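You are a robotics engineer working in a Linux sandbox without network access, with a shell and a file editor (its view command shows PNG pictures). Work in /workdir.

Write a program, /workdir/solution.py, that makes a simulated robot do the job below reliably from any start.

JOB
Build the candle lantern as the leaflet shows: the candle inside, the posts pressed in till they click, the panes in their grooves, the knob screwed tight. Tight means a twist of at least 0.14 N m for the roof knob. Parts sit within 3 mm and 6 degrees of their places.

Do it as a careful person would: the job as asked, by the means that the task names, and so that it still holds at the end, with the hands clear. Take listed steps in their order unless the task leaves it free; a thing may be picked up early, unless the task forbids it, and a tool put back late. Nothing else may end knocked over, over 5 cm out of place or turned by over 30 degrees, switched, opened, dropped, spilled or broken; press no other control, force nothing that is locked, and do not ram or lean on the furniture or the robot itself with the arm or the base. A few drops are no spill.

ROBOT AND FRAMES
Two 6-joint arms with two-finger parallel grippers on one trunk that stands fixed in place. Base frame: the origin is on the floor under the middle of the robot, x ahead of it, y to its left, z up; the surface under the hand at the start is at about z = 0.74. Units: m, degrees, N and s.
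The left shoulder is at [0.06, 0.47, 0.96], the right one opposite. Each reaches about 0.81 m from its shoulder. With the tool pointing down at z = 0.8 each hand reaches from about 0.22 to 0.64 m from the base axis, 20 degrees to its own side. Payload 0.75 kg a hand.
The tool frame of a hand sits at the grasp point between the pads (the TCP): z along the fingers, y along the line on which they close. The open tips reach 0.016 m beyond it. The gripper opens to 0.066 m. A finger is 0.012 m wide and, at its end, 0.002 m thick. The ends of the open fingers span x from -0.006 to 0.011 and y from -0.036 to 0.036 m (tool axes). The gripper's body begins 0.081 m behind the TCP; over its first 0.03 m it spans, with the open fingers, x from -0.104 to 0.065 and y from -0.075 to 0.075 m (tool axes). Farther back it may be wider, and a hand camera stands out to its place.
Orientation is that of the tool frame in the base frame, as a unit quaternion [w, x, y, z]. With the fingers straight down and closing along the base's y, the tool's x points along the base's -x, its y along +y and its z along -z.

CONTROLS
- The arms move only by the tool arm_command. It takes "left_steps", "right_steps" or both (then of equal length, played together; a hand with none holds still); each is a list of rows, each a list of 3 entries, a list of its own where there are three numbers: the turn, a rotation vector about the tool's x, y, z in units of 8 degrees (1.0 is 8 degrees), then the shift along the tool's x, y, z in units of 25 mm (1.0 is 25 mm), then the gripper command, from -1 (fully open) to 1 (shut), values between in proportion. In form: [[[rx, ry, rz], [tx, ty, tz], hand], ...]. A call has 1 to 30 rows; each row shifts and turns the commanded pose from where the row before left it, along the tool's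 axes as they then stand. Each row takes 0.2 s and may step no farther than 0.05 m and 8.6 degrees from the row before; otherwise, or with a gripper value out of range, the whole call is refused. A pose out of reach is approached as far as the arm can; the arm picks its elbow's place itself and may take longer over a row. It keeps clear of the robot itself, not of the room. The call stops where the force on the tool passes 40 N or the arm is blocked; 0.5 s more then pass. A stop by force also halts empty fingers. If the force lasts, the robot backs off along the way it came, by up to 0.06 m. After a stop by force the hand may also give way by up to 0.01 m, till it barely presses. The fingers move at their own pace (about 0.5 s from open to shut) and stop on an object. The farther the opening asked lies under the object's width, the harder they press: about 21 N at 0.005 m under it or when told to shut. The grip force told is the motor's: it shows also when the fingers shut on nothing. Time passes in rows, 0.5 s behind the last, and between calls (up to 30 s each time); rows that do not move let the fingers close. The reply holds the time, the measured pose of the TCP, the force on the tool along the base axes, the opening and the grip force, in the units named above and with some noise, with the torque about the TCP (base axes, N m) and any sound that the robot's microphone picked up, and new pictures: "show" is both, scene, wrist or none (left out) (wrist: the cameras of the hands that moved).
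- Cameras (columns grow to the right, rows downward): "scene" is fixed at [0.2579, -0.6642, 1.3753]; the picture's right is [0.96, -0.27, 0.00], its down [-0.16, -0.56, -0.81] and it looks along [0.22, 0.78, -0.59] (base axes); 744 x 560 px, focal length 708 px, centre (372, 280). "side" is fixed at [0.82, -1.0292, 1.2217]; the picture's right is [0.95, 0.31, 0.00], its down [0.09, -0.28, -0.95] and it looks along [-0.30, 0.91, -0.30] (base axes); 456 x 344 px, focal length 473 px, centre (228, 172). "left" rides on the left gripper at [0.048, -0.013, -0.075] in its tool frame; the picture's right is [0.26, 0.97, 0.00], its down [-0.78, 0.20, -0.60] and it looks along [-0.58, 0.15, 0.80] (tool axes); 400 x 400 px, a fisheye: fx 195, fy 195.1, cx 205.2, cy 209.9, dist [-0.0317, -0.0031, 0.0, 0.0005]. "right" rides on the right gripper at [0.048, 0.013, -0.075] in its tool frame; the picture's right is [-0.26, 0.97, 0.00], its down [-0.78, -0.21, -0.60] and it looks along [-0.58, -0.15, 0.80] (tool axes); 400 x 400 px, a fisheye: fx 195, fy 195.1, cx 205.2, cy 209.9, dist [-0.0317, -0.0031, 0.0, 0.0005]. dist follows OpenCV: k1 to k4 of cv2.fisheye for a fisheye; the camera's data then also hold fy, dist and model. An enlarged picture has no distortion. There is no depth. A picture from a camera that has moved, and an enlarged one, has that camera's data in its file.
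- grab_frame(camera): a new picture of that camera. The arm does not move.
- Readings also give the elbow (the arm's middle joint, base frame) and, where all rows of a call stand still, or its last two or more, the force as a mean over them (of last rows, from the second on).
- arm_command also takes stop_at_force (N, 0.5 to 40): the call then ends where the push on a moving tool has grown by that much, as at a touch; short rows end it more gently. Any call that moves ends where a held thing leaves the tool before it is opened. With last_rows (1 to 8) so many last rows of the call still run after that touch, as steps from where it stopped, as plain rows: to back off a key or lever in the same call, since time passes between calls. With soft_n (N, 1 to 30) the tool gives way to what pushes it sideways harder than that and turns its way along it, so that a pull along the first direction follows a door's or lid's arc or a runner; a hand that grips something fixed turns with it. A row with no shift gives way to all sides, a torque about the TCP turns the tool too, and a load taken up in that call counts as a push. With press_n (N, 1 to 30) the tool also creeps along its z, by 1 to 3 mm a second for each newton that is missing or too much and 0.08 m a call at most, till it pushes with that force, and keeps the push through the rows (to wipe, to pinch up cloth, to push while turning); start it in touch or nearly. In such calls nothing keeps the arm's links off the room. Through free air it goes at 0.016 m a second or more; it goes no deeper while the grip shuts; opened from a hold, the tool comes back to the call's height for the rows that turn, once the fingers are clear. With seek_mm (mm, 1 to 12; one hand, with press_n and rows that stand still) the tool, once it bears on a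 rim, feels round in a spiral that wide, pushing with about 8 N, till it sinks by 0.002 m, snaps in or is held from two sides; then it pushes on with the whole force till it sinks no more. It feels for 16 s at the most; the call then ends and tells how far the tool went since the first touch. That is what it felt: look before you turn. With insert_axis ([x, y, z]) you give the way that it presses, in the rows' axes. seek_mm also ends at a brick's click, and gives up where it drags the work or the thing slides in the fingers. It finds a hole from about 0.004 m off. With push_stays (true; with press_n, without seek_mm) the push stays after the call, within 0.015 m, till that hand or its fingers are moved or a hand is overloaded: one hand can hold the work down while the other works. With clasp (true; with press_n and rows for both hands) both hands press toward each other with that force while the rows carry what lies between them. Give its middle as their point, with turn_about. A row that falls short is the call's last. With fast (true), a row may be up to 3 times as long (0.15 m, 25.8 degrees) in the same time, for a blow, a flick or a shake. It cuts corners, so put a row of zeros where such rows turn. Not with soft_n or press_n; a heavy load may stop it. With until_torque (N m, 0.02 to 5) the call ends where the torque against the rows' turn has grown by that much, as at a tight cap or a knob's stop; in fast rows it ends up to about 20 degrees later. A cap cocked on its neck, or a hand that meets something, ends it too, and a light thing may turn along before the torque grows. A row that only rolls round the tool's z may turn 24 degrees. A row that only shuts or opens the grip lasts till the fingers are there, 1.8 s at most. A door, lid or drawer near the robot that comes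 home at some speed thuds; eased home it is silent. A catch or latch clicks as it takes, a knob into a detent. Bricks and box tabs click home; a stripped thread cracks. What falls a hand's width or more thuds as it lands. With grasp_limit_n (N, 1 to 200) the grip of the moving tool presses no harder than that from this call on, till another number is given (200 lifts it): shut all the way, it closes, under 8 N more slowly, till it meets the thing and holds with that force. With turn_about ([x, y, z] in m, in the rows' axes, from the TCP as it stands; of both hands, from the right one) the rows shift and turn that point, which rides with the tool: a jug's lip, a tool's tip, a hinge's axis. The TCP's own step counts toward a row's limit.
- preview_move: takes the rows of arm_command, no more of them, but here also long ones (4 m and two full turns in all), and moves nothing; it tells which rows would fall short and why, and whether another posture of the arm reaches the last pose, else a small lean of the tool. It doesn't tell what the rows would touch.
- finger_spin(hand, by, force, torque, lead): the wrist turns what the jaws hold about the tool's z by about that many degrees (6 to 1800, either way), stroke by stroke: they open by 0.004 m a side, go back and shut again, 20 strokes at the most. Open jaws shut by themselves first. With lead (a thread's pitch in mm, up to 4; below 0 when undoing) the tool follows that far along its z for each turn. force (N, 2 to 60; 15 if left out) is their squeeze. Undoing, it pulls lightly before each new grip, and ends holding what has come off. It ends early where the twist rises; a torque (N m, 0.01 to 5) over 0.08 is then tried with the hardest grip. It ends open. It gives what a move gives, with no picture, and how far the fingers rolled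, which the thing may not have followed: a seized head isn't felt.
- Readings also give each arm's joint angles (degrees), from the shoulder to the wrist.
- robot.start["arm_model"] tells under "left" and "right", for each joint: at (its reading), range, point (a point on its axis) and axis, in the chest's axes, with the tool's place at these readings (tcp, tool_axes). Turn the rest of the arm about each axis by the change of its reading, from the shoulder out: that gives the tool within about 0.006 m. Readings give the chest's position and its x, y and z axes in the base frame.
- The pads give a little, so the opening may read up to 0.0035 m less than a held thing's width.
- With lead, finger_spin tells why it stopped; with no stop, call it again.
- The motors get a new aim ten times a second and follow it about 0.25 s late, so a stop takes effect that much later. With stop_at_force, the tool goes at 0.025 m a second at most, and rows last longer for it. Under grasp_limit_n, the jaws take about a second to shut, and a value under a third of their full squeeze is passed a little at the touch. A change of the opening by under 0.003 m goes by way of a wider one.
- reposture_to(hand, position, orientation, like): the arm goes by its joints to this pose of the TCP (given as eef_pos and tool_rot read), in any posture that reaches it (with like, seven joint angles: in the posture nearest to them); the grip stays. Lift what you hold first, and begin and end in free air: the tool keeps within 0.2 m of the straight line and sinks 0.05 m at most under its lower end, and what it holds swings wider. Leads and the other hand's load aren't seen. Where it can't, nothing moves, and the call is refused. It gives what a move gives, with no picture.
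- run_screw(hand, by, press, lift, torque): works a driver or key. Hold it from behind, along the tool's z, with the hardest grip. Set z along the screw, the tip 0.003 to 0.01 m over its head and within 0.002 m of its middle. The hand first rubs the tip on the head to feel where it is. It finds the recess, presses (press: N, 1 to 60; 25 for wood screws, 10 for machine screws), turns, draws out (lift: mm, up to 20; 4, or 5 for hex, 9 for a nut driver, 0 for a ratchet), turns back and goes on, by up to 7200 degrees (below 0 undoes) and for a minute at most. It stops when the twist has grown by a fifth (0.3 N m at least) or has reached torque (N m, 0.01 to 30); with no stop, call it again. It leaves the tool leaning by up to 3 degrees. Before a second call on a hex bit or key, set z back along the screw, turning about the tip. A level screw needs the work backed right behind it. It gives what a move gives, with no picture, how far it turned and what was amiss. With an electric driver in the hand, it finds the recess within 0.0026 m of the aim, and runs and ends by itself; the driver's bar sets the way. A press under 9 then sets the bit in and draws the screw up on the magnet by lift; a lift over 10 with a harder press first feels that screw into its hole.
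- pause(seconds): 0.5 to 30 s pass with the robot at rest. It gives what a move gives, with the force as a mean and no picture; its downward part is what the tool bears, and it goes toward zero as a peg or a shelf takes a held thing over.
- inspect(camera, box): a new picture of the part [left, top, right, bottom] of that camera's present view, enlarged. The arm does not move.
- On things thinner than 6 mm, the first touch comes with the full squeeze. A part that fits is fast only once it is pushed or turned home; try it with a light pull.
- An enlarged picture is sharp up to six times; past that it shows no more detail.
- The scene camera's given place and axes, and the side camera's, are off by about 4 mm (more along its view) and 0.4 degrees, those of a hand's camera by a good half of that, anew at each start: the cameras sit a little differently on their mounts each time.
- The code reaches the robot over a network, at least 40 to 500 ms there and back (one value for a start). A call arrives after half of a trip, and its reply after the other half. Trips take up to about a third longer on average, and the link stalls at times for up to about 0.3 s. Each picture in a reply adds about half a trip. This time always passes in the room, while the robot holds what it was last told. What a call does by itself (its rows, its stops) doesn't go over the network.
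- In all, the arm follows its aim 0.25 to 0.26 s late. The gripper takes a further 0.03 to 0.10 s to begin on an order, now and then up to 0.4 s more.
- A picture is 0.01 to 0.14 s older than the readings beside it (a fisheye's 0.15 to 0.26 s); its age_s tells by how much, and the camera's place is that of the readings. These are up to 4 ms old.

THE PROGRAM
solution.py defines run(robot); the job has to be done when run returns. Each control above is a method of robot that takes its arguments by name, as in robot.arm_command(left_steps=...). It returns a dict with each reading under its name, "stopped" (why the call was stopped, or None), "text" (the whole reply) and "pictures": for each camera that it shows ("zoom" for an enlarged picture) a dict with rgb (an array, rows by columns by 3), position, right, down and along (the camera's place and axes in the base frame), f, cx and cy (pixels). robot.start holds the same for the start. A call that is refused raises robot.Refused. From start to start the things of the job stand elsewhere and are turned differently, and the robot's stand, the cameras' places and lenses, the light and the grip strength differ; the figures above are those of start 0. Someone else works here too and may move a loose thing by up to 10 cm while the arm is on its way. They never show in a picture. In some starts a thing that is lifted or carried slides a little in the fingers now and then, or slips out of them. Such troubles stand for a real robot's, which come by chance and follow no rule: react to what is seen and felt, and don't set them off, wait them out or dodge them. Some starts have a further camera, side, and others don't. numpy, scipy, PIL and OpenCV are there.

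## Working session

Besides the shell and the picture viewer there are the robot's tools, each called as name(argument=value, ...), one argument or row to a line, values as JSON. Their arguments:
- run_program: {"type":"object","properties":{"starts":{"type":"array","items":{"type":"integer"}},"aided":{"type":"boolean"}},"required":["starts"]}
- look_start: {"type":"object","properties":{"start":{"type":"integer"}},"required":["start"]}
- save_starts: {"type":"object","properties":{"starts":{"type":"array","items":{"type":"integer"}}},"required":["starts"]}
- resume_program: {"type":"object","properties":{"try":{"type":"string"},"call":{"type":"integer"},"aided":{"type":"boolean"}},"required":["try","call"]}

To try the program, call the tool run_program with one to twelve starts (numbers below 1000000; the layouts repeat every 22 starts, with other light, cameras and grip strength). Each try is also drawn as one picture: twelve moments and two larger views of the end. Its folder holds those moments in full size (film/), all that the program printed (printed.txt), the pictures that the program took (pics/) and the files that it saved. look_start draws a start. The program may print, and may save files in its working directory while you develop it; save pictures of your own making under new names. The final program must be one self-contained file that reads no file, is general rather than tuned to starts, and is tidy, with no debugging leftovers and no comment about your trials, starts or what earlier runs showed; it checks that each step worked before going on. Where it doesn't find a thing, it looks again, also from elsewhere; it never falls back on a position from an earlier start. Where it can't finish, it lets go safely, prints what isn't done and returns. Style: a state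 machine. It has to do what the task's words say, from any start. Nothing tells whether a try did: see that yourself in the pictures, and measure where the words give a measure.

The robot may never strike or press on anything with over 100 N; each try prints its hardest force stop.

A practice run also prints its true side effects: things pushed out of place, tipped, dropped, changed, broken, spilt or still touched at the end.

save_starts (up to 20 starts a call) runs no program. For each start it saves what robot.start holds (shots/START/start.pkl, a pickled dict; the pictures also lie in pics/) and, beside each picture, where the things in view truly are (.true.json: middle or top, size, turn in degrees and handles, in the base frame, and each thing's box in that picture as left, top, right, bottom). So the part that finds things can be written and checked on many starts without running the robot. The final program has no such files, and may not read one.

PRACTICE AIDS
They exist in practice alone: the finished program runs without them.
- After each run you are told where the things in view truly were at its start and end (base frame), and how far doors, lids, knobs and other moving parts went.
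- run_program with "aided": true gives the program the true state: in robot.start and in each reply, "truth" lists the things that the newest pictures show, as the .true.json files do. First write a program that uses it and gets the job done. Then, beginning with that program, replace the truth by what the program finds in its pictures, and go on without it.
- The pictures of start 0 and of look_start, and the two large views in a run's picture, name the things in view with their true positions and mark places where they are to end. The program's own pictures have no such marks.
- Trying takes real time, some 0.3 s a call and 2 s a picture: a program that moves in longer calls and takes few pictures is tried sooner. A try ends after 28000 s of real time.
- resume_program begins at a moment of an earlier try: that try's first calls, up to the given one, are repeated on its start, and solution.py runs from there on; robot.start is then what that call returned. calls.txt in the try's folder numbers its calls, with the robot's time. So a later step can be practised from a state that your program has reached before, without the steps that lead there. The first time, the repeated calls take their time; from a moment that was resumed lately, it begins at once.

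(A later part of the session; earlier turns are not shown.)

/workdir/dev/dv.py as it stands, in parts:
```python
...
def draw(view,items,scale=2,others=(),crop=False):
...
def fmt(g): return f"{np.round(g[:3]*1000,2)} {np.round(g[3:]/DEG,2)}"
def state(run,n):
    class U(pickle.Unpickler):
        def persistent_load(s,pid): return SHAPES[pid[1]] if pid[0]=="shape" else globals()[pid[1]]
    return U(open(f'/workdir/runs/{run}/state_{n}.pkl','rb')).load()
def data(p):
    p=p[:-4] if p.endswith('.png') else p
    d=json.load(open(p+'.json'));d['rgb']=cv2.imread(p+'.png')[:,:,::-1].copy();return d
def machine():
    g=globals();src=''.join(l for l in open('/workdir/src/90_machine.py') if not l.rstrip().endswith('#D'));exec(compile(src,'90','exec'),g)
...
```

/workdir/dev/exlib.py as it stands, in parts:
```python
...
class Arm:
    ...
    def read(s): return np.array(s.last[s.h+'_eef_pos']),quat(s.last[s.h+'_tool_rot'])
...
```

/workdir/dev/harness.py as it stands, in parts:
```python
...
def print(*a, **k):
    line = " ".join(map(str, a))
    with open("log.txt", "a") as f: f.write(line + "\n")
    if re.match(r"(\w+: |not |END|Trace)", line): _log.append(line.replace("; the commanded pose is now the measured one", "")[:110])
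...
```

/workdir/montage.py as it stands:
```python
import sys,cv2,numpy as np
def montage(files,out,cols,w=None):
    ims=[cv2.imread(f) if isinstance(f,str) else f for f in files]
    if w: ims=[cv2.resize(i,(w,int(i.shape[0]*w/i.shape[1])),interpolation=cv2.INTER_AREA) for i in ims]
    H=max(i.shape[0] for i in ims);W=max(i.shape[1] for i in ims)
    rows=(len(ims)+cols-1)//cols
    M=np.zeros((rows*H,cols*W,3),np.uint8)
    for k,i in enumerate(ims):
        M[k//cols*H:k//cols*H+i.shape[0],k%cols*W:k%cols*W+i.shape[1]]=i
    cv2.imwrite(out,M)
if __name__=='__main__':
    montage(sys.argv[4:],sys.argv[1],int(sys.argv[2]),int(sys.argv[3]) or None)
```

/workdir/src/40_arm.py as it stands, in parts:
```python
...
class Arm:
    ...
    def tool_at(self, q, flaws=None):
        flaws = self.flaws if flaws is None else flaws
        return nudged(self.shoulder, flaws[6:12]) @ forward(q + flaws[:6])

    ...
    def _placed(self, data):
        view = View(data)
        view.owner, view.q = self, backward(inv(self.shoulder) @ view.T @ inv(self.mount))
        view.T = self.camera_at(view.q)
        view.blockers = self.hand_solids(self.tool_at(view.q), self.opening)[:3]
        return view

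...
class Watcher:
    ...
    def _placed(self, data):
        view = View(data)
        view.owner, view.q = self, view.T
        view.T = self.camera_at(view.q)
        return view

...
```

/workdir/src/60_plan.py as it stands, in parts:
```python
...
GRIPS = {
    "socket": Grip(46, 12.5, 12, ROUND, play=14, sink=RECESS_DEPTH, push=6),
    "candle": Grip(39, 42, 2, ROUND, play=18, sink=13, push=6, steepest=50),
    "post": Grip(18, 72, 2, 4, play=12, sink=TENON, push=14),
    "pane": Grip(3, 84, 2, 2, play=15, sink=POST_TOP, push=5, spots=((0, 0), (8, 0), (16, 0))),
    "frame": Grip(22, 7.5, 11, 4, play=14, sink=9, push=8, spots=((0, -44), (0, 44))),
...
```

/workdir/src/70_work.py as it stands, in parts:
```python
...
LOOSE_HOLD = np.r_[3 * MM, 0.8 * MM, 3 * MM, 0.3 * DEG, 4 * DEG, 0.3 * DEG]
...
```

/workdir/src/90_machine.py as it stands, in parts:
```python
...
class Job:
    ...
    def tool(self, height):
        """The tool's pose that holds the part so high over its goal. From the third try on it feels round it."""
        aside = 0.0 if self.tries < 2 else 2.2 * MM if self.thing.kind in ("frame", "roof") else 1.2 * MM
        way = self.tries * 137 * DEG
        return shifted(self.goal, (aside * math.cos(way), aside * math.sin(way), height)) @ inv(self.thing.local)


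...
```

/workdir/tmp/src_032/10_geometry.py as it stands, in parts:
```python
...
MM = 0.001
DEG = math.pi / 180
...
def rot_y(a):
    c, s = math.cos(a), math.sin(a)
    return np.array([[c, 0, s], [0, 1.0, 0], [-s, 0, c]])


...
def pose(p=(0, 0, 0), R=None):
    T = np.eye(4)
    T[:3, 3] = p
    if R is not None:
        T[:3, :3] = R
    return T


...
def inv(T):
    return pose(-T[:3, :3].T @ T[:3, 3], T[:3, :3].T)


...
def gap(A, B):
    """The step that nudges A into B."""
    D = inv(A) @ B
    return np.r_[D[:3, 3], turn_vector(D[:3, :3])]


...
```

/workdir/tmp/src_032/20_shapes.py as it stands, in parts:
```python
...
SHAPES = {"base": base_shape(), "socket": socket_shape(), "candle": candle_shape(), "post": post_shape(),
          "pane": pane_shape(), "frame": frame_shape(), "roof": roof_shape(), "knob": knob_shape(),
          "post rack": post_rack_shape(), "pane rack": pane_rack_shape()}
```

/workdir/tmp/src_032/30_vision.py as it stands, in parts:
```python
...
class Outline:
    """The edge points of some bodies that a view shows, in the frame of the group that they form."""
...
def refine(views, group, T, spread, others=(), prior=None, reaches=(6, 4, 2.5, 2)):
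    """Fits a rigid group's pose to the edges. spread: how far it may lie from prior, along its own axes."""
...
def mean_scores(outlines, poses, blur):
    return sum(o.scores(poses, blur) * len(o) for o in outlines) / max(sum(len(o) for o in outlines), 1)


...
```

run_program(
  starts=[6,16,4,7,9,10,12,13],
  aided=true,
)

```text
start 6: the program ran to its end; ended at 1180 s after 603 calls; force stops 0; side effects: none; picture: runs/033_start6/film.png
truly, at the start (base frame, m): lantern base middle [0.494, 0.034, 0.752], turned -107.0 degrees; candle socket middle [0.35, 0.016, 0.748], turned 13.0 degrees; red pillar candle middle [0.328, -0.055, 0.771], turned 171.0 degrees; amber glass pane middle [0.534, 0.21, 0.796], turned -97.0 degrees; amber glass pane middle [0.577, 0.205, 0.796], turned -97.0 degrees; amber glass pane middle [0.617, 0.2, 0.796], turned -97.0 degrees; amber glass pane middle [0.653, 0.195, 0.796], turned -97.0 degrees; top frame middle [0.447, -0.14, 0.746], turned -81.0 degrees; lantern roof middle [0.595, -0.132, 0.772], turned -94.0 degrees; lantern post middle [0.296, 0.173, 0.809], turned -87.0 degrees; lantern post middle [0.299, 0.113, 0.809], turned -87.0 degrees; lantern post middle [0.356, 0.176, 0.809], turned -87.0 degrees; lantern post middle [0.359, 0.116, 0.809], turned -87.0 degrees; roof knob middle [0.572, -0.236, 0.751], turned -74.0 degrees; post rack middle [0.327, 0.144, 0.75], turned -87.0 degrees; pane rack middle [0.595, 0.202, 0.752], turned -97.0 degrees
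truly, at the end (base frame, m): lantern base middle [0.428, 0.093, 0.752], turned -106.0 degrees; candle socket middle [0.428, 0.093, 0.768], turned 36.0 degrees; red pillar candle middle [0.428, 0.094, 0.794], turned 137.0 degrees; amber glass pane middle [0.471, 0.081, 0.814], turned -106.0 degrees; amber glass pane middle [0.417, 0.05, 0.814], turned -16.0 degrees; amber glass pane middle [0.44, 0.135, 0.814], turned -16.0 degrees; amber glass pane middle [0.386, 0.105, 0.814], turned -106.0 degrees; top frame middle [0.428, 0.093, 0.872], turned -106.0 degrees; lantern roof middle [0.427, 0.094, 0.903], turned -16.0 degrees; lantern post middle [0.459, 0.039, 0.814], turned -16.0 degrees; lantern post middle [0.374, 0.062, 0.814], turned -16.0 degrees; lantern post middle [0.483, 0.123, 0.814], turned -106.0 degrees; lantern post middle [0.398, 0.147, 0.814], turned -16.0 degrees; roof knob middle [0.427, 0.094, 0.938], turned 150.0 degrees; blue t-shirt middle [0.528, -0.8, 0.742], its own corners (two of the hem, then the upper outer ends) [[0.297, -0.967, 0.742], [0.297, -0.634, 0.742], [0.643, -0.548, 0.743], [0.643, -1.052, 0.743]], the middle of its top edge [0.731, -0.8, 0.742], 100% lying open; post rack middle [0.298, 0.162, 0.75], turned -94.0 degrees
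END filled 13 calls 603 t 1179.3 cpu 51

start 16: the program ran to its end; ended at 553 s after 245 calls; force stops 0; side effects: none; picture: runs/033_start16/film.png
truly, at the start (base frame, m): lantern base middle [0.559, 0.032, 0.752], turned -40.0 degrees; candle socket middle [0.355, -0.005, 0.748], turned -70.0 degrees; red pillar candle middle [0.335, -0.24, 0.771], turned -7.0 degrees; amber glass pane middle [0.47, 0.221, 0.796], turned -87.0 degrees; amber glass pane middle [0.512, 0.223, 0.796], turned -87.0 degrees; amber glass pane middle [0.552, 0.225, 0.796], turned -87.0 degrees; amber glass pane middle [0.59, 0.227, 0.796], turned -87.0 degrees; top frame middle [0.458, -0.154, 0.746], turned 103.0 degrees; lantern roof middle [0.597, -0.14, 0.772], turned -90.0 degrees; lantern post middle [0.343, 0.167, 0.809], turned -125.0 degrees; lantern post middle [0.308, 0.117, 0.809], turned -125.0 degrees; lantern post middle [0.392, 0.132, 0.809], turned -125.0 degrees; lantern post middle [0.357, 0.083, 0.809], turned -125.0 degrees; roof knob middle [0.68, 0.317, 0.751], turned 0.0 degrees; post rack middle [0.35, 0.125, 0.75], turned -125.0 degrees; pane rack middle [0.531, 0.224, 0.752], turned -87.0 degrees
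truly, at the end (base frame, m): lantern base middle [0.323, -0.002, 0.752], turned -82.0 degrees; candle socket middle [0.183, 0.036, 0.054], turned 7.0 degrees; red pillar candle middle [0.335, -0.24, 0.771], turned -7.0 degrees; amber glass pane middle [0.47, 0.221, 0.796], turned -87.0 degrees; amber glass pane middle [0.512, 0.223, 0.796], turned -87.0 degrees; amber glass pane middle [0.552, 0.225, 0.796], turned -87.0 degrees; amber glass pane middle [0.59, 0.227, 0.796], turned -87.0 degrees; top frame middle [0.458, -0.154, 0.746], turned 103.0 degrees; lantern roof middle [0.597, -0.14, 0.772], turned -90.0 degrees; lantern post middle [0.341, 0.196, 0.809], turned -119.0 degrees; lantern post middle [0.312, 0.143, 0.809], turned -119.0 degrees; lantern post middle [0.393, 0.167, 0.809], turned -124.0 degrees; lantern post middle [0.364, 0.114, 0.809], turned -119.0 degrees; roof knob middle [0.68, 0.317, 0.751], turned 0.0 degrees; blue t-shirt middle [0.528, -0.8, 0.742], its own corners (two of the hem, then the upper outer ends) [[0.297, -0.967, 0.742], [0.297, -0.634, 0.742], [0.643, -0.548, 0.743], [0.643, -1.052, 0.743]], the middle of its top edge [0.731, -0.8, 0.742], 100% lying open; post rack middle [0.352, 0.155, 0.75], turned -119.0 degrees
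recover: not found: socket
recover: not found: socket
recover: not found: socket
not done: socket, candle, post, post, post, post, pane, pane, pane, pane, frame, roof, knob
END filled 0 calls 245 t 553.0 cpu 53

start 4: the program ran to its end; ended at 1093 s after 568 calls; force stops 0; side effects: none; picture: runs/033_start4/film.png
truly, at the start (base frame, m): lantern base middle [0.364, 0.06, 0.752], turned -180.0 degrees; candle socket middle [0.506, -0.01, 0.748], turned -16.0 degrees; red pillar candle middle [0.335, -0.086, 0.771], turned 21.0 degrees; amber glass pane middle [0.477, 0.213, 0.796], turned -94.0 degrees; amber glass pane middle [0.52, 0.21, 0.796], turned -94.0 degrees; amber glass pane middle [0.559, 0.207, 0.796], turned -94.0 degrees; amber glass pane middle [0.596, 0.205, 0.796], turned -94.0 degrees; top frame middle [0.443, -0.13, 0.746], turned 4.0 degrees; lantern roof middle [0.591, -0.169, 0.772], turned -87.0 degrees; lantern post middle [0.345, 0.225, 0.809], turned -90.0 degrees; lantern post middle [0.345, 0.165, 0.809], turned -90.0 degrees; lantern post middle [0.405, 0.225, 0.809], turned -90.0 degrees; lantern post middle [0.405, 0.165, 0.809], turned -90.0 degrees; roof knob middle [0.619, 0.105, 0.751], turned -24.0 degrees; post rack middle [0.375, 0.195, 0.75], turned -90.0 degrees; pane rack middle [0.538, 0.209, 0.752], turned -94.0 degrees
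truly, at the end (base frame, m): lantern base middle [0.364, 0.06, 0.752], turned -180.0 degrees; candle socket middle [0.364, 0.06, 0.768], turned -27.0 degrees; red pillar candle middle [0.364, 0.061, 0.794], turned 68.0 degrees; amber glass pane middle [0.364, 0.016, 0.814], turned 0.0 degrees; amber glass pane middle [0.409, 0.06, 0.814], turned -90.0 degrees; amber glass pane middle [0.32, 0.059, 0.814], turned -90.0 degrees; amber glass pane middle [0.364, 0.103, 0.814], turned 0.0 degrees; top frame middle [0.364, 0.06, 0.872], turned 89.0 degrees; lantern roof middle [0.364, 0.06, 0.903], turned -92.0 degrees; lantern post middle [0.408, 0.016, 0.814], turned -180.0 degrees; lantern post middle [0.32, 0.016, 0.814], turned -90.0 degrees; lantern post middle [0.408, 0.104, 0.814], turned -180.0 degrees; lantern post middle [0.32, 0.104, 0.814], turned -180.0 degrees; roof knob middle [0.364, 0.06, 0.938], turned 99.0 degrees; blue t-shirt middle [0.528, -0.8, 0.742], its own corners (two of the hem, then the upper outer ends) [[0.297, -0.967, 0.742], [0.297, -0.634, 0.742], [0.643, -0.548, 0.743], [0.643, -1.052, 0.743]], the middle of its top edge [0.731, -0.8, 0.742], 100% lying open; post rack middle [0.373, 0.197, 0.75], turned -90.0 degrees
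fetch: the roof has left the fingers
END filled 13 calls 568 t 1092.9 cpu 51

start 7: the program ran to its end; ended at 1479 s after 923 calls; force stops 1, the hardest at 40 N; side effects: none; picture: runs/033_start7/film.png
truly, at the start (base frame, m): lantern base middle [0.405, -0.007, 0.752], turned 4.0 degrees; candle socket middle [0.285, -0.063, 0.748], turned 171.0 degrees; red pillar candle middle [0.309, -0.195, 0.771], turned 155.0 degrees; amber glass pane middle [0.536, 0.175, 0.796], turned -92.0 degrees; amber glass pane middle [0.579, 0.174, 0.796], turned -92.0 degrees; amber glass pane middle [0.619, 0.173, 0.796], turned -92.0 degrees; amber glass pane middle [0.656, 0.172, 0.796], turned -92.0 degrees; top frame middle [0.447, -0.195, 0.746], turned -175.0 degrees; lantern roof middle [0.606, -0.075, 0.772], turned 71.0 degrees; lantern post middle [0.353, 0.205, 0.809], turned -125.0 degrees; lantern post middle [0.319, 0.156, 0.809], turned -125.0 degrees; lantern post middle [0.402, 0.171, 0.809], turned -125.0 degrees; lantern post middle [0.368, 0.121, 0.809], turned -125.0 degrees; roof knob middle [0.61, 0.077, 0.751], turned -123.0 degrees; post rack middle [0.36, 0.163, 0.75], turned -125.0 degrees; pane rack middle [0.597, 0.174, 0.752], turned -92.0 degrees
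truly, at the end (base frame, m): lantern base middle [0.333, -0.018, 0.752], turned -21.0 degrees; candle socket middle [0.333, -0.018, 0.768], turned 166.0 degrees; red pillar candle middle [0.333, -0.019, 0.794], turned 176.0 degrees; amber glass pane middle [0.317, -0.059, 0.814], turned -21.0 degrees; amber glass pane middle [0.374, -0.035, 0.814], turned -110.0 degrees; amber glass pane middle [0.349, 0.022, 0.814], turned -21.0 degrees; amber glass pane middle [0.292, -0.003, 0.814], turned -111.0 degrees; top frame middle [0.333, -0.019, 0.872], turned -111.0 degrees; lantern roof middle [0.333, -0.02, 0.903], turned 69.0 degrees; lantern post middle [0.358, -0.075, 0.814], turned -111.0 degrees; lantern post middle [0.276, -0.044, 0.814], turned 159.0 degrees; lantern post middle [0.39, 0.007, 0.814], turned -111.0 degrees; lantern post middle [0.307, 0.038, 0.814], turned -111.0 degrees; roof knob middle [0.514, 0.375, 0.751], turned -115.0 degrees; blue t-shirt middle [0.528, -0.8, 0.742], its own corners (two of the hem, then the upper outer ends) [[0.297, -0.967, 0.742], [0.297, -0.634, 0.742], [0.643, -0.548, 0.743], [0.643, -1.052, 0.743]], the middle of its top edge [0.731, -0.8, 0.742], 100% lying open; post rack middle [0.361, 0.163, 0.75], turned -124.0 degrees
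retry: pane 1
retry: pane 2
fetch: the left arm stopped in row 10 (left hand): the held thing left the tool
not done: knob
END filled 12 calls 923 t 1478.8 cpu 64

start 9: the program ran to its end; ended at 1109 s after 604 calls; force stops 0; side effects: none; picture: runs/033_start9/film.png
truly, at the start (base frame, m): lantern base middle [0.559, 0.034, 0.752], turned -102.0 degrees; candle socket middle [0.405, 0.002, 0.748], turned -180.0 degrees; red pillar candle middle [0.36, 0.232, 0.771], turned 172.0 degrees; amber glass pane middle [0.502, 0.212, 0.796], turned -93.0 degrees; amber glass pane middle [0.545, 0.21, 0.796], turned -93.0 degrees; amber glass pane middle [0.585, 0.208, 0.796], turned -93.0 degrees; amber glass pane middle [0.622, 0.205, 0.796], turned -93.0 degrees; top frame middle [0.477, -0.181, 0.746], turned -88.0 degrees; lantern roof middle [0.61, -0.164, 0.772], turned 91.0 degrees; lantern post middle [0.38, 0.149, 0.809], turned -93.0 degrees; lantern post middle [0.377, 0.089, 0.809], turned -93.0 degrees; lantern post middle [0.44, 0.146, 0.809], turned -93.0 degrees; lantern post middle [0.437, 0.086, 0.809], turned -93.0 degrees; roof knob middle [0.357, -0.204, 0.751], turned 133.0 degrees; post rack middle [0.408, 0.117, 0.75], turned -93.0 degrees; pane rack middle [0.563, 0.209, 0.752], turned -93.0 degrees
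truly, at the end (base frame, m): lantern base middle [0.329, -0.006, 0.752], turned -101.0 degrees; candle socket middle [0.329, -0.006, 0.768], turned -79.0 degrees; red pillar candle middle [0.329, -0.006, 0.794], turned -180.0 degrees; amber glass pane middle [0.32, -0.049, 0.814], turned -11.0 degrees; amber glass pane middle [0.373, -0.015, 0.814], turned -101.0 degrees; amber glass pane middle [0.286, 0.002, 0.814], turned -101.0 degrees; amber glass pane middle [0.337, 0.037, 0.814], turned -11.0 degrees; top frame middle [0.329, -0.007, 0.872], turned -11.0 degrees; lantern roof middle [0.329, -0.008, 0.903], turned 79.0 degrees; lantern post middle [0.364, -0.058, 0.814], turned 169.0 degrees; lantern post middle [0.381, 0.029, 0.814], turned -11.0 degrees; lantern post middle [0.277, -0.041, 0.814], turned 169.0 degrees; lantern post middle [0.294, 0.046, 0.814], turned -101.0 degrees; roof knob middle [0.329, -0.008, 0.938], turned -50.0 degrees; blue t-shirt middle [0.528, -0.8, 0.742], its own corners (two of the hem, then the upper outer ends) [[0.297, -0.967, 0.742], [0.297, -0.634, 0.742], [0.643, -0.548, 0.743], [0.643, -1.052, 0.743]], the middle of its top edge [0.731, -0.8, 0.742], 100% lying open; folded blue t-shirt middle [0.462, -0.395, 0.771], turned -89.0 degrees
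retry: post 1
END filled 13 calls 604 t 1108.6 cpu 52

start 10: the program ran to its end; ended at 1167 s after 641 calls; force stops 0; side effects: none; picture: runs/033_start10/film.png
truly, at the start (base frame, m): lantern base middle [0.573, 0.035, 0.752], turned 176.0 degrees; candle socket middle [0.429, 0.078, 0.748], turned 54.0 degrees; red pillar candle middle [0.353, 0.055, 0.771], turned 30.0 degrees; amber glass pane middle [0.513, 0.257, 0.796], turned -109.0 degrees; amber glass pane middle [0.553, 0.243, 0.796], turned -109.0 degrees; amber glass pane middle [0.591, 0.23, 0.796], turned -109.0 degrees; amber glass pane middle [0.627, 0.218, 0.796], turned -109.0 degrees; top frame middle [0.346, -0.083, 0.746], turned -77.0 degrees; lantern roof middle [0.605, -0.116, 0.772], turned -93.0 degrees; lantern post middle [0.303, 0.226, 0.809], turned -87.0 degrees; lantern post middle [0.306, 0.166, 0.809], turned -87.0 degrees; lantern post middle [0.363, 0.23, 0.809], turned -87.0 degrees; lantern post middle [0.366, 0.17, 0.809], turned -87.0 degrees; roof knob middle [0.331, -0.24, 0.751], turned -142.0 degrees; post rack middle [0.334, 0.198, 0.75], turned -87.0 degrees; pane rack middle [0.571, 0.237, 0.752], turned -109.0 degrees
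truly, at the end (base frame, m): lantern base middle [0.38, 0.075, 0.752], turned 176.0 degrees; candle socket middle [0.38, 0.075, 0.768], turned 55.0 degrees; red pillar candle middle [0.38, 0.075, 0.794], turned 39.0 degrees; amber glass pane middle [0.377, 0.032, 0.814], turned -4.0 degrees; amber glass pane middle [0.424, 0.072, 0.814], turned -94.0 degrees; amber glass pane middle [0.336, 0.079, 0.814], turned -94.0 degrees; amber glass pane middle [0.383, 0.118, 0.814], turned -4.0 degrees; top frame middle [0.38, 0.075, 0.872], turned -4.0 degrees; lantern roof middle [0.38, 0.076, 0.903], turned -96.0 degrees; lantern post middle [0.421, 0.028, 0.814], turned 176.0 degrees; lantern post middle [0.333, 0.034, 0.814], turned 176.0 degrees; lantern post middle [0.427, 0.116, 0.814], turned -94.0 degrees; lantern post middle [0.339, 0.122, 0.814], turned 176.0 degrees; roof knob middle [0.38, 0.076, 0.938], turned -150.0 degrees; post rack middle [0.337, 0.23, 0.75], turned -92.0 degrees; blue t-shirt middle [0.529, -0.8, 0.742], its own corners (two of the hem, then the upper outer ends) [[0.297, -0.966, 0.742], [0.297, -0.633, 0.742], [0.643, -0.547, 0.743], [0.644, -1.052, 0.743]], the middle of its top edge [0.731, -0.8, 0.742], 100% lying open
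END filled 13 calls 641 t 1166.8 cpu 53

start 12: the program ran to its end; ended at 1158 s after 639 calls; force stops 0; side effects: none; picture: runs/033_start12/film.png
truly, at the start (base frame, m): lantern base middle [0.502, 0.026, 0.752], turned -136.0 degrees; candle socket middle [0.316, -0.088, 0.748], turned 98.0 degrees; red pillar candle middle [0.339, -0.019, 0.771], turned -60.0 degrees; amber glass pane middle [0.469, 0.241, 0.796], turned -97.0 degrees; amber glass pane middle [0.511, 0.236, 0.796], turned -97.0 degrees; amber glass pane middle [0.551, 0.231, 0.796], turned -97.0 degrees; amber glass pane middle [0.588, 0.227, 0.796], turned -97.0 degrees; top frame middle [0.391, -0.199, 0.746], turned 81.0 degrees; lantern roof middle [0.589, -0.167, 0.772], turned -88.0 degrees; lantern post middle [0.322, 0.239, 0.809], turned -72.0 degrees; lantern post middle [0.34, 0.182, 0.809], turned -72.0 degrees; lantern post middle [0.379, 0.257, 0.809], turned -72.0 degrees; lantern post middle [0.398, 0.2, 0.809], turned -72.0 degrees; roof knob middle [0.631, 0.109, 0.751], turned 47.0 degrees; post rack middle [0.36, 0.22, 0.75], turned -72.0 degrees; pane rack middle [0.53, 0.234, 0.752], turned -97.0 degrees
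truly, at the end (base frame, m): lantern base middle [0.423, 0.089, 0.752], turned -168.0 degrees; candle socket middle [0.424, 0.089, 0.768], turned 30.0 degrees; red pillar candle middle [0.424, 0.089, 0.794], turned -55.0 degrees; amber glass pane middle [0.433, 0.046, 0.814], turned 12.0 degrees; amber glass pane middle [0.466, 0.098, 0.814], turned -78.0 degrees; amber glass pane middle [0.381, 0.08, 0.814], turned -79.0 degrees; amber glass pane middle [0.414, 0.132, 0.814], turned 12.0 degrees; top frame middle [0.423, 0.089, 0.872], turned -169.0 degrees; lantern roof middle [0.423, 0.089, 0.903], turned -80.0 degrees; lantern post middle [0.475, 0.055, 0.814], turned -78.0 degrees; lantern post middle [0.458, 0.141, 0.814], turned -79.0 degrees; lantern post middle [0.389, 0.037, 0.814], turned -78.0 degrees; lantern post middle [0.371, 0.123, 0.814], turned -78.0 degrees; roof knob middle [0.423, 0.089, 0.938], turned 152.0 degrees; post rack middle [0.355, 0.223, 0.75], turned -73.0 degrees; blue t-shirt middle [0.528, -0.8, 0.742], its own corners (two of the hem, then the upper outer ends) [[0.297, -0.967, 0.742], [0.297, -0.634, 0.742], [0.643, -0.548, 0.743], [0.643, -1.052, 0.743]], the middle of its top edge [0.731, -0.8, 0.742], 100% lying open
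drag: the roof is not where it was
drag: the base did not follow
retry: post 1
retry: post 1
END filled 13 calls 639 t 1157.6 cpu 54

start 13: the program ran to its end; ended at 1162 s after 648 calls; force stops 0; side effects: none; picture: runs/033_start13/film.png
truly, at the start (base frame, m): lantern base middle [0.526, 0.1, 0.752], turned 8.0 degrees; candle socket middle [0.289, -0.032, 0.748], turned -90.0 degrees; red pillar candle middle [0.299, -0.135, 0.771], turned -65.0 degrees; amber glass pane middle [0.436, 0.263, 0.796], turned -86.0 degrees; amber glass pane middle [0.479, 0.266, 0.796], turned -86.0 degrees; amber glass pane middle [0.519, 0.269, 0.796], turned -86.0 degrees; amber glass pane middle [0.556, 0.272, 0.796], turned -86.0 degrees; top frame middle [0.401, -0.106, 0.746], turned -93.0 degrees; lantern roof middle [0.574, -0.124, 0.772], turned -79.0 degrees; lantern post middle [0.303, 0.257, 0.809], turned -90.0 degrees; lantern post middle [0.304, 0.197, 0.809], turned -90.0 degrees; lantern post middle [0.363, 0.257, 0.809], turned -90.0 degrees; lantern post middle [0.364, 0.197, 0.809], turned -90.0 degrees; roof knob middle [0.405, 0.093, 0.751], turned 65.0 degrees; post rack middle [0.333, 0.227, 0.75], turned -90.0 degrees; pane rack middle [0.498, 0.268, 0.752], turned -86.0 degrees
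truly, at the end (base frame, m): lantern base middle [0.405, 0.08, 0.752], turned 10.0 degrees; candle socket middle [0.404, 0.08, 0.768], turned -77.0 degrees; red pillar candle middle [0.404, 0.081, 0.794], turned -134.0 degrees; amber glass pane middle [0.413, 0.036, 0.814], turned 10.0 degrees; amber glass pane middle [0.448, 0.088, 0.814], turned -80.0 degrees; amber glass pane middle [0.362, 0.072, 0.814], turned -80.0 degrees; amber glass pane middle [0.397, 0.123, 0.814], turned 10.0 degrees; top frame middle [0.404, 0.08, 0.872], turned 10.0 degrees; lantern roof middle [0.404, 0.08, 0.903], turned -78.0 degrees; lantern post middle [0.456, 0.044, 0.814], turned -170.0 degrees; lantern post middle [0.369, 0.029, 0.814], turned -80.0 degrees; lantern post middle [0.44, 0.131, 0.814], turned -170.0 degrees; lantern post middle [0.353, 0.115, 0.814], turned -170.0 degrees; roof knob middle [0.404, 0.08, 0.938], turned -61.0 degrees; blue t-shirt middle [0.479, -0.75, 0.742], its own corners (two of the hem, then the upper outer ends) [[0.247, -0.916, 0.742], [0.247, -0.583, 0.742], [0.593, -0.497, 0.743], [0.593, -1.002, 0.743]], the middle of its top edge [0.681, -0.75, 0.742], 100% lying open; post rack middle [0.331, 0.231, 0.75], turned -90.0 degrees
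retry: roof 1
retry: roof 2
retry: roof 3
retry: roof 4
END filled 13 calls 648 t 1162.2 cpu 52
```

```bash
cd /workdir; awk '/plan socket/{f=1} f' runs/033_start16/log.txt | grep -v "review\|haul" | cut -c1-190 | head -50; ls runs/033_start16 | head -30
```

```text
  plan socket table 0.87 right [353.2 -6.8 764.8] yaw 53.5 lean [5.9 8. ] -> [321.2 -136.5 764.8] yaw -6.5 lean [ 9.9 -1.1]
  track socket 0.07 0.06 146 [-3.81 -2.9   0.  ] [ 0. -0. -0.]
fetch: the socket is not where it was
== state 67 recover t=198.3 cpu=39
  !!TRUTH socket d=62 dz=0 tilt=0 at [0.315, 0.043, 0.748]
  search socket 0.74/0.66 [312.8 -273.0 740.0] yaw 0.0 lean [-0. -0.]
  seek socket 0.14 747 [-13.69  -2.35  -4.89] [-6.33 -8.27  0.27]
  seek socket 0.08 308 [ 1.93 -5.54  0.73] [-4.84 -8.23 -0.01]
  find socket [(np.float64(0.74), None), (np.float64(0.14), None), (np.float64(0.09), None)]
== state 88 decide t=242.5 cpu=42
  !!TRUTH socket d=316 dz=0 tilt=0 at [0.315, 0.043, 0.748]
-- drag #89 t=242.5
  drag base [-249.1924  -41.3185  -45.    ] merit 0.37 left [-44.9 3.0 37.9] yaw -90.0 lean [ -0.  -28.6]
  track base 0.98 0.72 215 [0.11 0.67 0.06] [ 0.   -0.01  0.06]
  pinch base miss [-1.7  0.8 -0.8] opening 42.3
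   #125 arm_command: heard: thud
   #126 arm_command: left hand out of reach, approached as far as the arm can: row 2 (row 2: the arm would meet the robot's body; short by 0.004 m and 0.0 degrees)
   #127 arm_command: left hand out of reach, approached as far as the arm can: row 1 (row 1: the arm would meet the robot's body; short by 0.003 m and 0.0 degrees)
  track base 0.96 0.75 217 [-0.7  -0.03 -0.49] [ 0.11 -0.02  0.38]
  dragged, off [10.7376 10.2293  2.6727]
drag: the base did not follow
== state 134 recover t=310.9 cpu=42
  !!TRUTH socket d=335 dz=-694 tilt=0 at [0.183, 0.036, 0.054]
  search socket 0.36/0.31 [711.8 125.6 740.1] yaw -0.0 lean [0. 0.]
  find socket [(np.float64(0.36), None)]
recover: not found: socket
== state 155 recover t=360.7 cpu=44
  search socket 0.40/0.35 [312.0 -272.7 740.0] yaw -0.0 lean [-0. -0.]
  find socket [(np.float64(0.4), None)]
recover: not found: socket
== state 176 recover t=403.1 cpu=46
  search socket 0.39/0.35 [312.1 -272.8 740.0] yaw -0.0 lean [-0. -0.]
  find socket [(np.float64(0.39), None)]
recover: not found: socket
== state 197 recover t=450.5 cpu=48
  search socket 0.37/0.35 [538.2 -322.8 740.0] yaw 0.0 lean [0. 0.]
  find socket [(np.float64(0.37), None)]
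recover: not found: socket
== state 218 recover t=494.6 cpu=51
  search socket 0.40/0.37 [311.8 -272.7 740.0] yaw -0.0 lean [-0. -0.]
  find socket [(np.float64(0.4), None)]
recover: not found: socket
-- give_up #238 t=537.2
-- clear #238 t=537.2
-- report #244 t=553.0
not done: socket, candle, post, post, post, post, pane, pane, pane, pane, frame, roof, knob
END filled 0 calls 245 t 553.0 cpu 53
calls.txt
film
film.png
log.txt
pics
printed.txt
solution.py
state_134.pkl
state_155.pkl
state_176.pkl
state_197.pkl
state_218.pkl
state_46.pkl
state_62.pkl
state_67.pkl
state_88.pkl
v001.jpg
v002.jpg
v003.jpg
v004.jpg
v005.jpg
v006.jpg
```

```bash
cd /workdir && grep -E "plan |drag|stopped|^[a-z]+: |TRUTH|find" runs/033_start7/log.txt | cut -c1-190 | head -60
```

```text
  find base [(np.float64(0.74), None)]
  find frame [(np.float64(0.77), None)]
  find roof [(np.float64(0.66), None)]
  find post rack [(np.float64(0.68), None)]
  find pane rack [(np.float64(0.61), None)]
  find candle [(np.float64(0.81), None)]
  find socket [(np.float64(0.77), None)]
  find knob [(np.float64(0.48), None)]
  find knob [(np.float64(0.58), None)]
  plan socket table 0.91 right [287.7 -66.3 764.8] yaw 63.9 lean [4.4 8.9] -> [565.4 -237.5 764.8] yaw 23.9 lean [9.1 4. ]
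-- drag #67 t=195.2
  drag base [-79.1112  -1.3592 -15.    ] merit 0.93 right [0.0 -44.9 36.5] yaw 0.0 lean [0. 0.]
  dragged, off [ 2.2429 -3.9189 -3.2885]
  plan socket seat 0.91 right [567.4 -238.0 764.8] yaw 21.1 lean [9.3 3.6] -> [331.4 -15.8 784.8] yaw 65.2 lean [4.2 9. ]
  plan candle seat 1.0 right [311.4 -197.1 784.0] yaw -63.4 lean [0. 0.] -> [332.3 -14.6 807.0] yaw -116.6 lean [0. 0.]
  plan post seat 0.71 left [358.3 204.0 833.9] yaw -124.8 lean [-11.2 -16.1] -> [363.7 -67.5 837.9] yaw -104.9 lean [ -5.  -18.9]
retry: post 1
  plan post seat 0.99 left [323.4 154.7 834.0] yaw 0.0 lean [0. 0.] -> [278.8 -45.0 838.0] yaw 0.0 lean [0. 0.]
  plan post seat 0.99 left [406.6 168.6 834.0] yaw 0.0 lean [0. 0.] -> [386.3 16.9 838.0] yaw 0.0 lean [0. 0.]
  plan post seat 0.98 left [371.8 120.6 834.0] yaw 0.0 lean [0. 0.] -> [300.4 40.3 838.0] yaw 180.0 lean [0. 0.]
-- drag #250 t=478.3
  drag pane rack [-36.   6.  21.] merit 0.54 left [1.0 -0.0 61.9] yaw 180.0 lean [-9.9  0. ]
  dragged, off [ 1.1631 -3.8557 -2.236 ]
  plan pane seat 0.6 left [512.5 148.4 831.9] yaw -73.1 lean [  5.7 -18.7] -> [328.3 -59.3 849.9] yaw -14.5 lean [19.  -4.9]
  plan pane seat 0.66 left [551.7 160.7 831.9] yaw -73.1 lean [  5.7 -18.8] -> [372.6 -32.8 849.9] yaw -104.6 lean [ -4.9 -19. ]
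   #329 arm_command: stopped in row 9 (left hand): the force on the tool passed its limit at 40 N (the readings are from after the stop); the commanded pose is now the measured one
insert: the left arm stopped in row 9 (left hand): the force on the tool passed its limit at 40 N (the readings are from after the stop); the commanded pose is now the measured one
  !!TRUTH base d=5 dz=-1 tilt=7 at [0.328, -0.015, 0.759]; candle d=8 dz=4 tilt=7 at [0.327, -0.02, 0.801]; socket d=6 dz=4 tilt=7 at [0.328, -0.017, 0.775]; post d=11 dz=1 tilt=7 at [0.358,
retry: pane 1
retry: pane 2
  plan pane seat 0.71 left [588.1 179.4 832.0] yaw -73.0 lean [ 2.9 -9.5] -> [351.8 21.5 850.0] yaw -21.3 lean [ 9.3 -3.6]
  plan pane seat 0.43 left [626.2 191.5 831.9] yaw -73.2 lean [  5.6 -18.8] -> [295.8 -4.1 849.9] yaw -111.4 lean [ -7.2 -18.2]
  plan frame seat 1.0 right [453.8 -241.4 758.5] yaw 0.0 lean [0. 0.] -> [378.1 -36.4 884.5] yaw 0.0 lean [0. 0.]
  plan roof seat 0.49 right [605.9 -80.6 792.9] yaw 26.0 lean [25.7 12.6] -> [332.3 -21.0 923.9] yaw 24.2 lean [26.1 11.7]
  plan knob table 0.32 left [611.5 76.3 761.4] yaw -49.1 lean [ 18.8 -21.6] -> [556.1 277.2 761.4] yaw -69.1 lean [ 10.2 -26.8]
  plan knob table 0.97 left [559.6 271.5 762.5] yaw -26.6 lean [0. 0.] -> [557.5 313.5 762.5] yaw 0.0 lean [0. 0.]
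  plan knob table 1.0 left [559.3 311.9 762.5] yaw -90.0 lean [0. 0.] -> [557.5 353.5 762.5] yaw -90.0 lean [0. 0.]
  plan knob table 1.0 left [558.5 352.9 762.5] yaw 0.0 lean [0. 0.] -> [557.5 393.5 762.5] yaw 0.0 lean [0. 0.]
  plan knob table 1.0 left [557.0 394.0 762.5] yaw -90.0 lean [0. 0.] -> [517.5 393.5 762.5] yaw -90.0 lean [0. 0.]
  plan knob table 1.0 left [518.1 392.7 762.5] yaw 0.0 lean [0. 0.] -> [557.5 373.5 762.5] yaw 0.0 lean [0. 0.]
   #650 arm_command: stopped in row 10 (left hand): the held thing left the tool; the commanded pose is now the measured one
fetch: the left arm stopped in row 10 (left hand): the held thing left the tool; the commanded pose is now the measured one
  !!TRUTH knob d=8 dz=-29 tilt=0 at [0.51, 0.397, 0.751]
  find knob [(np.float64(0.46), None), (np.float64(0.47), None), (np.float64(0.16), None)]
  plan knob table 1.0 left [518.1 392.7 762.5] yaw 0.0 lean [0. 0.] -> [557.5 373.5 762.5] yaw 0.0 lean [0. 0.]
  plan knob table 1.0 left [558.5 373.7 762.5] yaw 90.0 lean [0. 0.] -> [517.5 373.5 762.5] yaw 14.0 lean [0. 0.]
  plan knob table 1.0 left [519.2 372.8 762.5] yaw -90.0 lean [0. 0.] -> [557.5 373.5 762.5] yaw -90.0 lean [0. 0.]
  plan knob table 1.0 left [557.5 373.7 762.5] yaw 0.0 lean [0. 0.] -> [517.5 373.5 762.5] yaw 90.0 lean [0. 0.]
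  plan knob table 1.0 left [517.5 373.6 762.5] yaw -14.0 lean [0. 0.] -> [557.5 373.5 762.5] yaw -45.0 lean [0. 0.]
  plan knob table 1.0 left [558.6 374.5 762.5] yaw -90.0 lean [0. 0.] -> [517.5 373.5 762.5] yaw -90.0 lean [0. 0.]
  plan knob table 1.0 left [517.8 373.3 762.5] yaw -90.0 lean [0. 0.] -> [557.5 373.5 762.5] yaw -90.0 lean [0. 0.]
  plan knob table 1.0 left [558.0 373.3 762.5] yaw -14.0 lean [0. 0.] -> [517.5 373.5 762.5] yaw -7.1 lean [0. 0.]
  plan knob table 1.0 left [518.3 373.7 762.5] yaw 0.0 lean [0. 0.] -> [477.5 373.5 762.5] yaw 0.0 lean [0. 0.]
  plan knob table 1.0 left [477.0 373.1 762.5] yaw -166.0 lean [0. 0.] -> [517.5 373.5 762.5] yaw -166.0 lean [0. 0.]
  plan knob table 1.0 left [519.4 373.7 762.5] yaw 180.0 lean [0. 0.] -> [477.5 373.5 762.5] yaw 180.0 lean [0. 0.]
  plan knob table 1.0 left [477.1 374.6 762.5] yaw 0.0 lean [0. 0.] -> [517.5 373.5 762.5] yaw 0.0 lean [0. 0.]
  plan knob table 1.0 left [518.4 372.9 762.5] yaw 14.0 lean [0. 0.] -> [477.5 373.5 762.5] yaw 0.0 lean [0. 0.]
  plan knob table 1.0 left [478.7 373.1 762.5] yaw 180.0 lean [0. 0.] -> [517.5 373.5 762.5] yaw 180.0 lean [0. 0.]
```

View /workdir/runs/033_start16/v001.jpg

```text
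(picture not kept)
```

```bash
cd /workdir && sed -n '/state 67 recover/,/state 88/p' runs/033_start16/log.txt | grep review | cut -c1-150; sed -n '/#329 arm_command/,+12p' runs/033_start7/log.txt | cut -c1-150; grep -B22 "#329 arm_command" runs/033_start7/log.txt | cut -c1-150
```

```text
  review base 0.64 1902 [-0.21 -0.02 -0.01] [-0.02  0.   -0.04]
  review frame 0.68 1658 [ 0.09 -0.14  0.21] [-0.01  0.01  0.  ]
  review roof 0.63 2036 [ 0.09 -0.08 -0.28] [0.   0.02 0.09]
  review post rack 0.58 2840 [-0.    0.23 -0.06] [-0.05 -0.05 -0.23]
  review pane rack 0.56 1523 [ 0.13  0.23 -0.02] [ 0.03 -0.02  0.05]
  review candle 0.77 293 [0.01 0.2  0.01] [ 0.   -0.01 -0.  ]
  review knob 0.44 540 [ 0.33  0.03 -0.18] [ 0. -0.  0.]
   #329 arm_command: stopped in row 9 (left hand): the force on the tool passed its limit at 40 N (the readings are from after the stop); the commande
insert: the left arm stopped in row 9 (left hand): the force on the tool passed its limit at 40 N (the readings are from after the stop); the commande
== state 329 recover t=594.5 cpu=47
  !!TRUTH base d=5 dz=-1 tilt=7 at [0.328, -0.015, 0.759]; candle d=8 dz=4 tilt=7 at [0.327, -0.02, 0.801]; socket d=6 dz=4 tilt=7 at [0.328, -0.017, 
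  review base 0.49 2400 [ 2.45 -4.85  0.04] [-0.13 -0.04 -1.53]
  review frame 0.68 945 [-0.01 -0.01 -0.09] [0.02 0.   0.11]
  review roof 0.65 1354 [-0.24 -0.15 -0.01] [-0.01  0.01  0.06]
  review post rack 0.65 256 [ 0.39 -1.41  0.  ] [ 0.02 -0.    0.74]
  review pane rack 0.62 1027 [-0.15 -0.48  0.01] [-0.02 -0.06  0.07]
  review knob 0.56 440 [ 0.03 -0.13 -0.03] [-0. -0. -0.]
  seek socket 0.39 114 [-0.02 -0.96 -0.45] [ 0.55  1.58 -0.02]
  seek candle 0.59 243 [ 2.78 -0.77  0.76] [-0.78 -2.02 -0.02]
  seek post 0.62 499 [-2.59 -2.83 -2.99] [-0.12  0.17 -2.97]
-- fetch #297 t=546.4
  plan pane seat 0.66 left [551.7 160.7 831.9] yaw -73.1 lean [  5.7 -18.8] -> [372.6 -32.8 849.9] yaw -104.6 lean [ -4.9 -19. ]
  track pane rack 0.94 0.59 261 [-0.25  0.2   0.11] [-0.   -0.    0.05]
  other base 0.56 560
  other roof 0.72 66
  other post rack 0.68 48
  pinch pane miss [ 0.1 -0.7 -0.6] opening 2.2
  hold 0.91 0.61 169 [0.62 0.42 0.3 ] [-0.1  -0.3   0.16] 2.2
-- carry #306 t=562.7
-- align #307 t=568.3
  track base 0.81 0.51 1549 [-0.09  1.81  0.75] [ 0.07 -0.09 -0.16]
  hold 0.5 0.35 328 [ 1.79 -1.06 -1.03] [0.2  1.43 0.04] 2.2
   slid? 0.51 0.36 [ 7.67 -1.11  7.77] [ 0.15 11.3   0.65]
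  track base 0.85 0.55 1330 [ 0.89 -0.55  0.36] [ 0.08 -0.13  0.24]
  hold 0.39 0.28 318 [ 0.06 -0.72  0.25] [ 0.41 -0.08  0.67] 2.2
   slid? 0.46 0.35 [ 7.88 -0.22 17.1 ] [ 0.23 13.23  0.4 ]
  aligned 4.02 [-4.9  -3.6  -3.43] off [  4.71  -3.85 111.43] [-0.21  0.27  0.68]
  track base 0.85 0.54 1471 [-0.04 -0.38  0.21] [ 0.07 -0.18  0.04]
  hold 0.4 0.29 323 [ 0.34 -0.91  0.08] [ 0.26 -0.18  0.68] 2.2
   slid? 0.59 0.32 [ 8.07 -0.19  6.54] [  0.43 -12.63  -0.03]
  aligned 0.52 [-5.82 -2.54 -3.54] off [  3.91  -5.   111.54] [-0.15  0.3   0.34]
-- insert #328 t=592.2
   #329 arm_command: stopped in row 9 (left hand): the force on the tool passed its limit at 40 N (the readings are from after the stop); the commande
```

```bash
cd /workdir && sed -n 296,332p runs/033_start7/calls.txt | cut -c1-110; ls runs/033_start7/pics/*.png | wc -l;  ls runs/033_start7/pics/ | grep png | sed -n 95,135p | tr '\n' ' '
```

```text
296 546.4 s grab_frame
297 546.7 s grab_frame
298 551.6 s arm_command
299 551.7 s grab_frame
300 553.4 s arm_command
301 555.6 s arm_command
302 557.2 s arm_command
303 558.7 s arm_command
304 560.1 s arm_command
305 562.7 s arm_command
306 562.7 s grab_frame
307 568.3 s arm_command
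308 568.4 s grab_frame
309 568.5 s inspect
310 570.7 s arm_command
311 572.1 s arm_command
312 573.6 s arm_command
313 573.7 s grab_frame
314 573.8 s inspect
315 575.8 s arm_command
316 577.4 s arm_command
317 578.8 s arm_command
318 580.1 s arm_command
319 581.5 s arm_command
320 582.9 s arm_command
321 583.0 s grab_frame
322 583.1 s inspect
323 584.9 s arm_command
324 586.3 s arm_command
325 587.9 s arm_command
326 589.5 s arm_command
327 590.9 s arm_command
328 592.2 s arm_command
329 594.5 s arm_command
330 594.5 s grab_frame
331 595.6 s arm_command
332 597.8 s arm_command
273
330_left.png 337_left.png 339_left.png 340_zoom.png 344_left.png 345_zoom.png 353_left.png 354_zoom.png 362_scene.png 366_scene.png 367_zoom.png 369_right.png 371_right.png 373_right.png 377_left.png 378_zoom.png 383_left.png 384_zoom.png 391_left.png 392_zoom.png 399_left.png 400_zoom.png 411_left.png 412_zoom.png 416_left.png 417_zoom.png 424_left.png 425_zoom.png 435_left.png 436_zoom.png 441_left.png 442_zoom.png 450_left.png 451_zoom.png 459_left.png 460_scene.png 462_left.png 470_left.png 472_left.png 473_zoom.png 475_left.png 
```

```bash
cd /workdir && python3 - <<'E'
import cv2,numpy as np
from montage import montage
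ims=[cv2.resize(cv2.imread(f'runs/033_start7/pics/{n}.png'),(480,480)) for n in ('337_left','339_left','340_zoom','344_left','345_zoom','354_zoom')]
montage(ims,'tmp/a.png',3)
E
```

```text
(no output)
```

View /workdir/tmp/a.png

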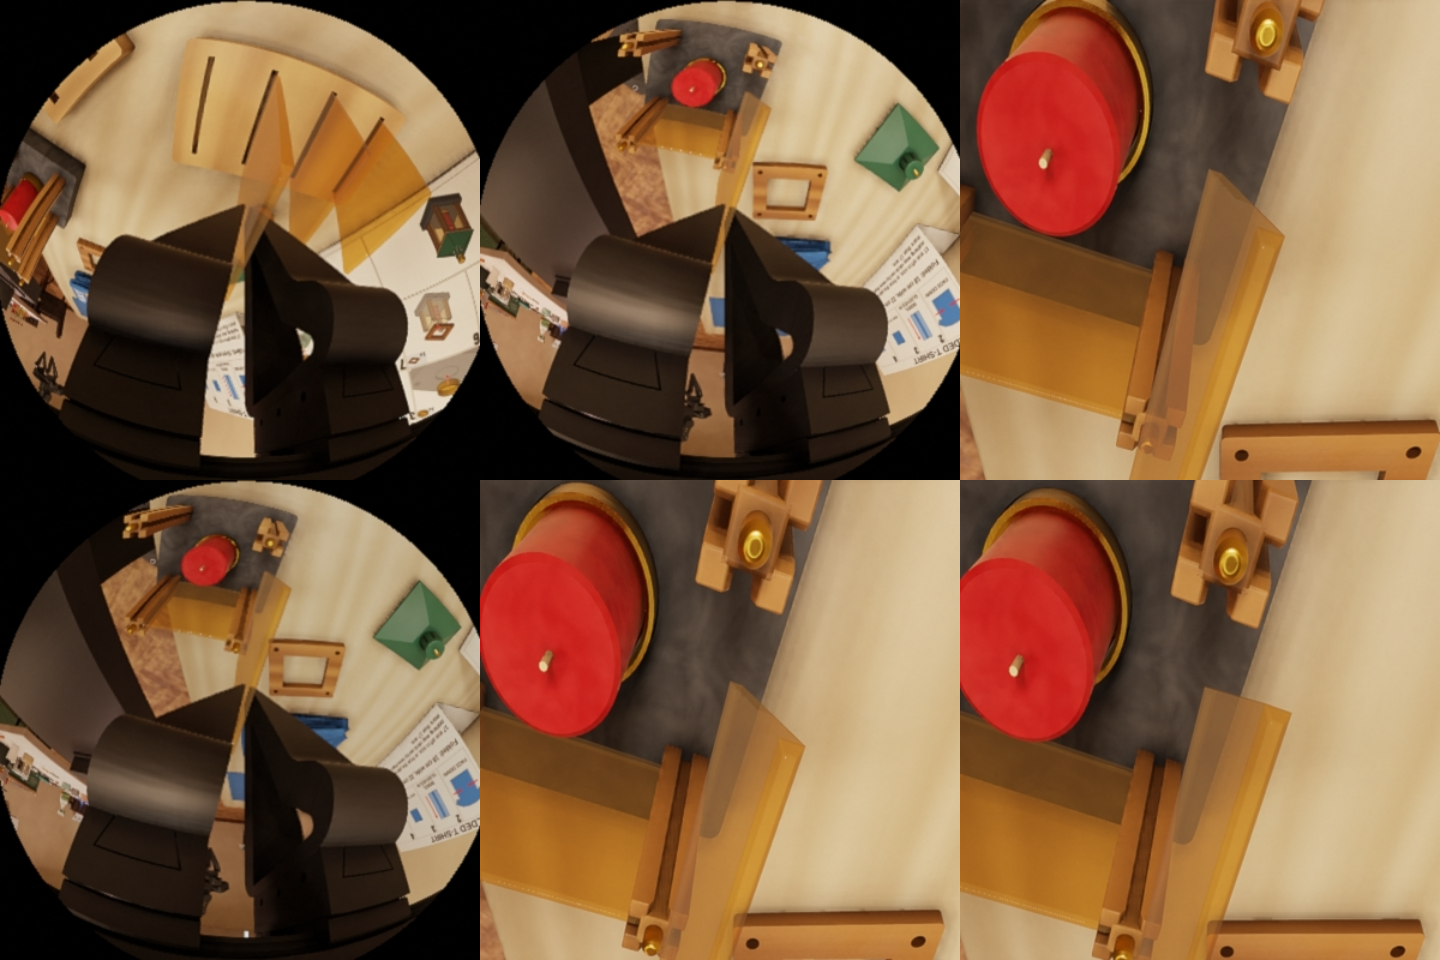

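```bash
cd /workdir && cat > dev/h1.py <<'E'
exec(open('/workdir/dev/dv.py').read()); machine()
R='033_start7';w=state(R,296);arm=w.arms[0];arm.opening=.0022
ims=[]
G0=inv(GRIPS['pane'].tool(20*DEG,GRIPS['pane'].ways[0]))
for names in (['337_left'],['339_left','340_zoom'],['344_left','345_zoom'],['353_left','354_zoom']):
    views=[arm._placed(data(f'runs/{R}/pics/{n}.png')) for n in names];tool=arm.tool_at(views[0].q)
    group=[(SHAPES['pane'],G0)];res=[]
    for tip in range(-45,46,3):
        T0=tool@pose(R=rot_y(tip*DEG))
        P=np.array([tool@pose((x*MM,0,z*MM),rot_y((tip+d)*DEG)) for x in range(-16,17,1) for z in range(-10,25,1) for d in(-1,0,1)])
        sc=mean_scores([Outline(v,group,T0) for v in views],P,1.5);k=sc.argmax()
        f=refine(views,group,P[k],LOOSE_HOLD);res.append((f.match,f.support,sc[k],f.T))
    res.sort(key=lambda r:-r[0])
    print(names)
    for r in res[:4]: print('  %.2f %.2f %.2f'%r[:3],fmt(gap(tool,r[3])))
    ims.append(cv2.resize(draw(views[-1],[(group,res[0][3])],1),(480,480)))
montage(ims,'tmp/a.png',4)
E
python3 dev/h1.py
```

```text
['337_left']
  0.62 0.97 0.52 [ 7.56 -0.35 -1.32] [ 0.   -0.44  0.25]
  0.61 0.96 0.60 [ 7.5  -0.29 -1.08] [ 0.03 -0.47  0.25]
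  0.59 0.87 0.60 [ 7.84 -0.16 -0.16] [ 0.16  0.54 -0.05]
  0.59 0.87 0.59 [ 7.87 -0.19 -0.33] [ 0.15  0.55 -0.06]
['339_left', '340_zoom']
  0.63 0.95 0.41 [15.46 -0.65 15.21] [  0.26 -13.78   0.11]
  0.63 0.95 0.35 [15.45 -0.67 15.07] [  0.25 -13.78   0.1 ]
  0.63 0.95 0.38 [15.5  -0.53 16.18] [  0.33 -13.75   0.12]
  0.59 0.86 0.44 [14.48 -0.77 13.65] [  0.3  -17.16   0.32]
['344_left', '345_zoom']
  0.58 0.88 0.35 [15.47 -0.5  16.05] [  0.71 -13.75   0.11]
  0.58 0.87 0.27 [15.46 -0.53 15.79] [  0.69 -13.75   0.1 ]
  0.57 0.88 0.31 [15.41 -0.64 15.02] [  0.64 -13.76   0.1 ]
  0.55 0.86 0.34 [15.43 -0.53 15.45] [  0.68 -14.42   0.1 ]
['353_left', '354_zoom']
  0.58 0.91 0.43 [14.92 -0.71 14.49] [  0.65 -17.75   0.07]
  0.58 0.91 0.35 [14.92 -0.71 14.5 ] [  0.65 -17.75   0.07]
  0.58 0.93 0.33 [14.94 -0.64 14.95] [  0.67 -17.75   0.05]
  0.53 0.81 0.28 [15.33 -0.44 17.01] [  0.71 -15.45  -0.09]
```

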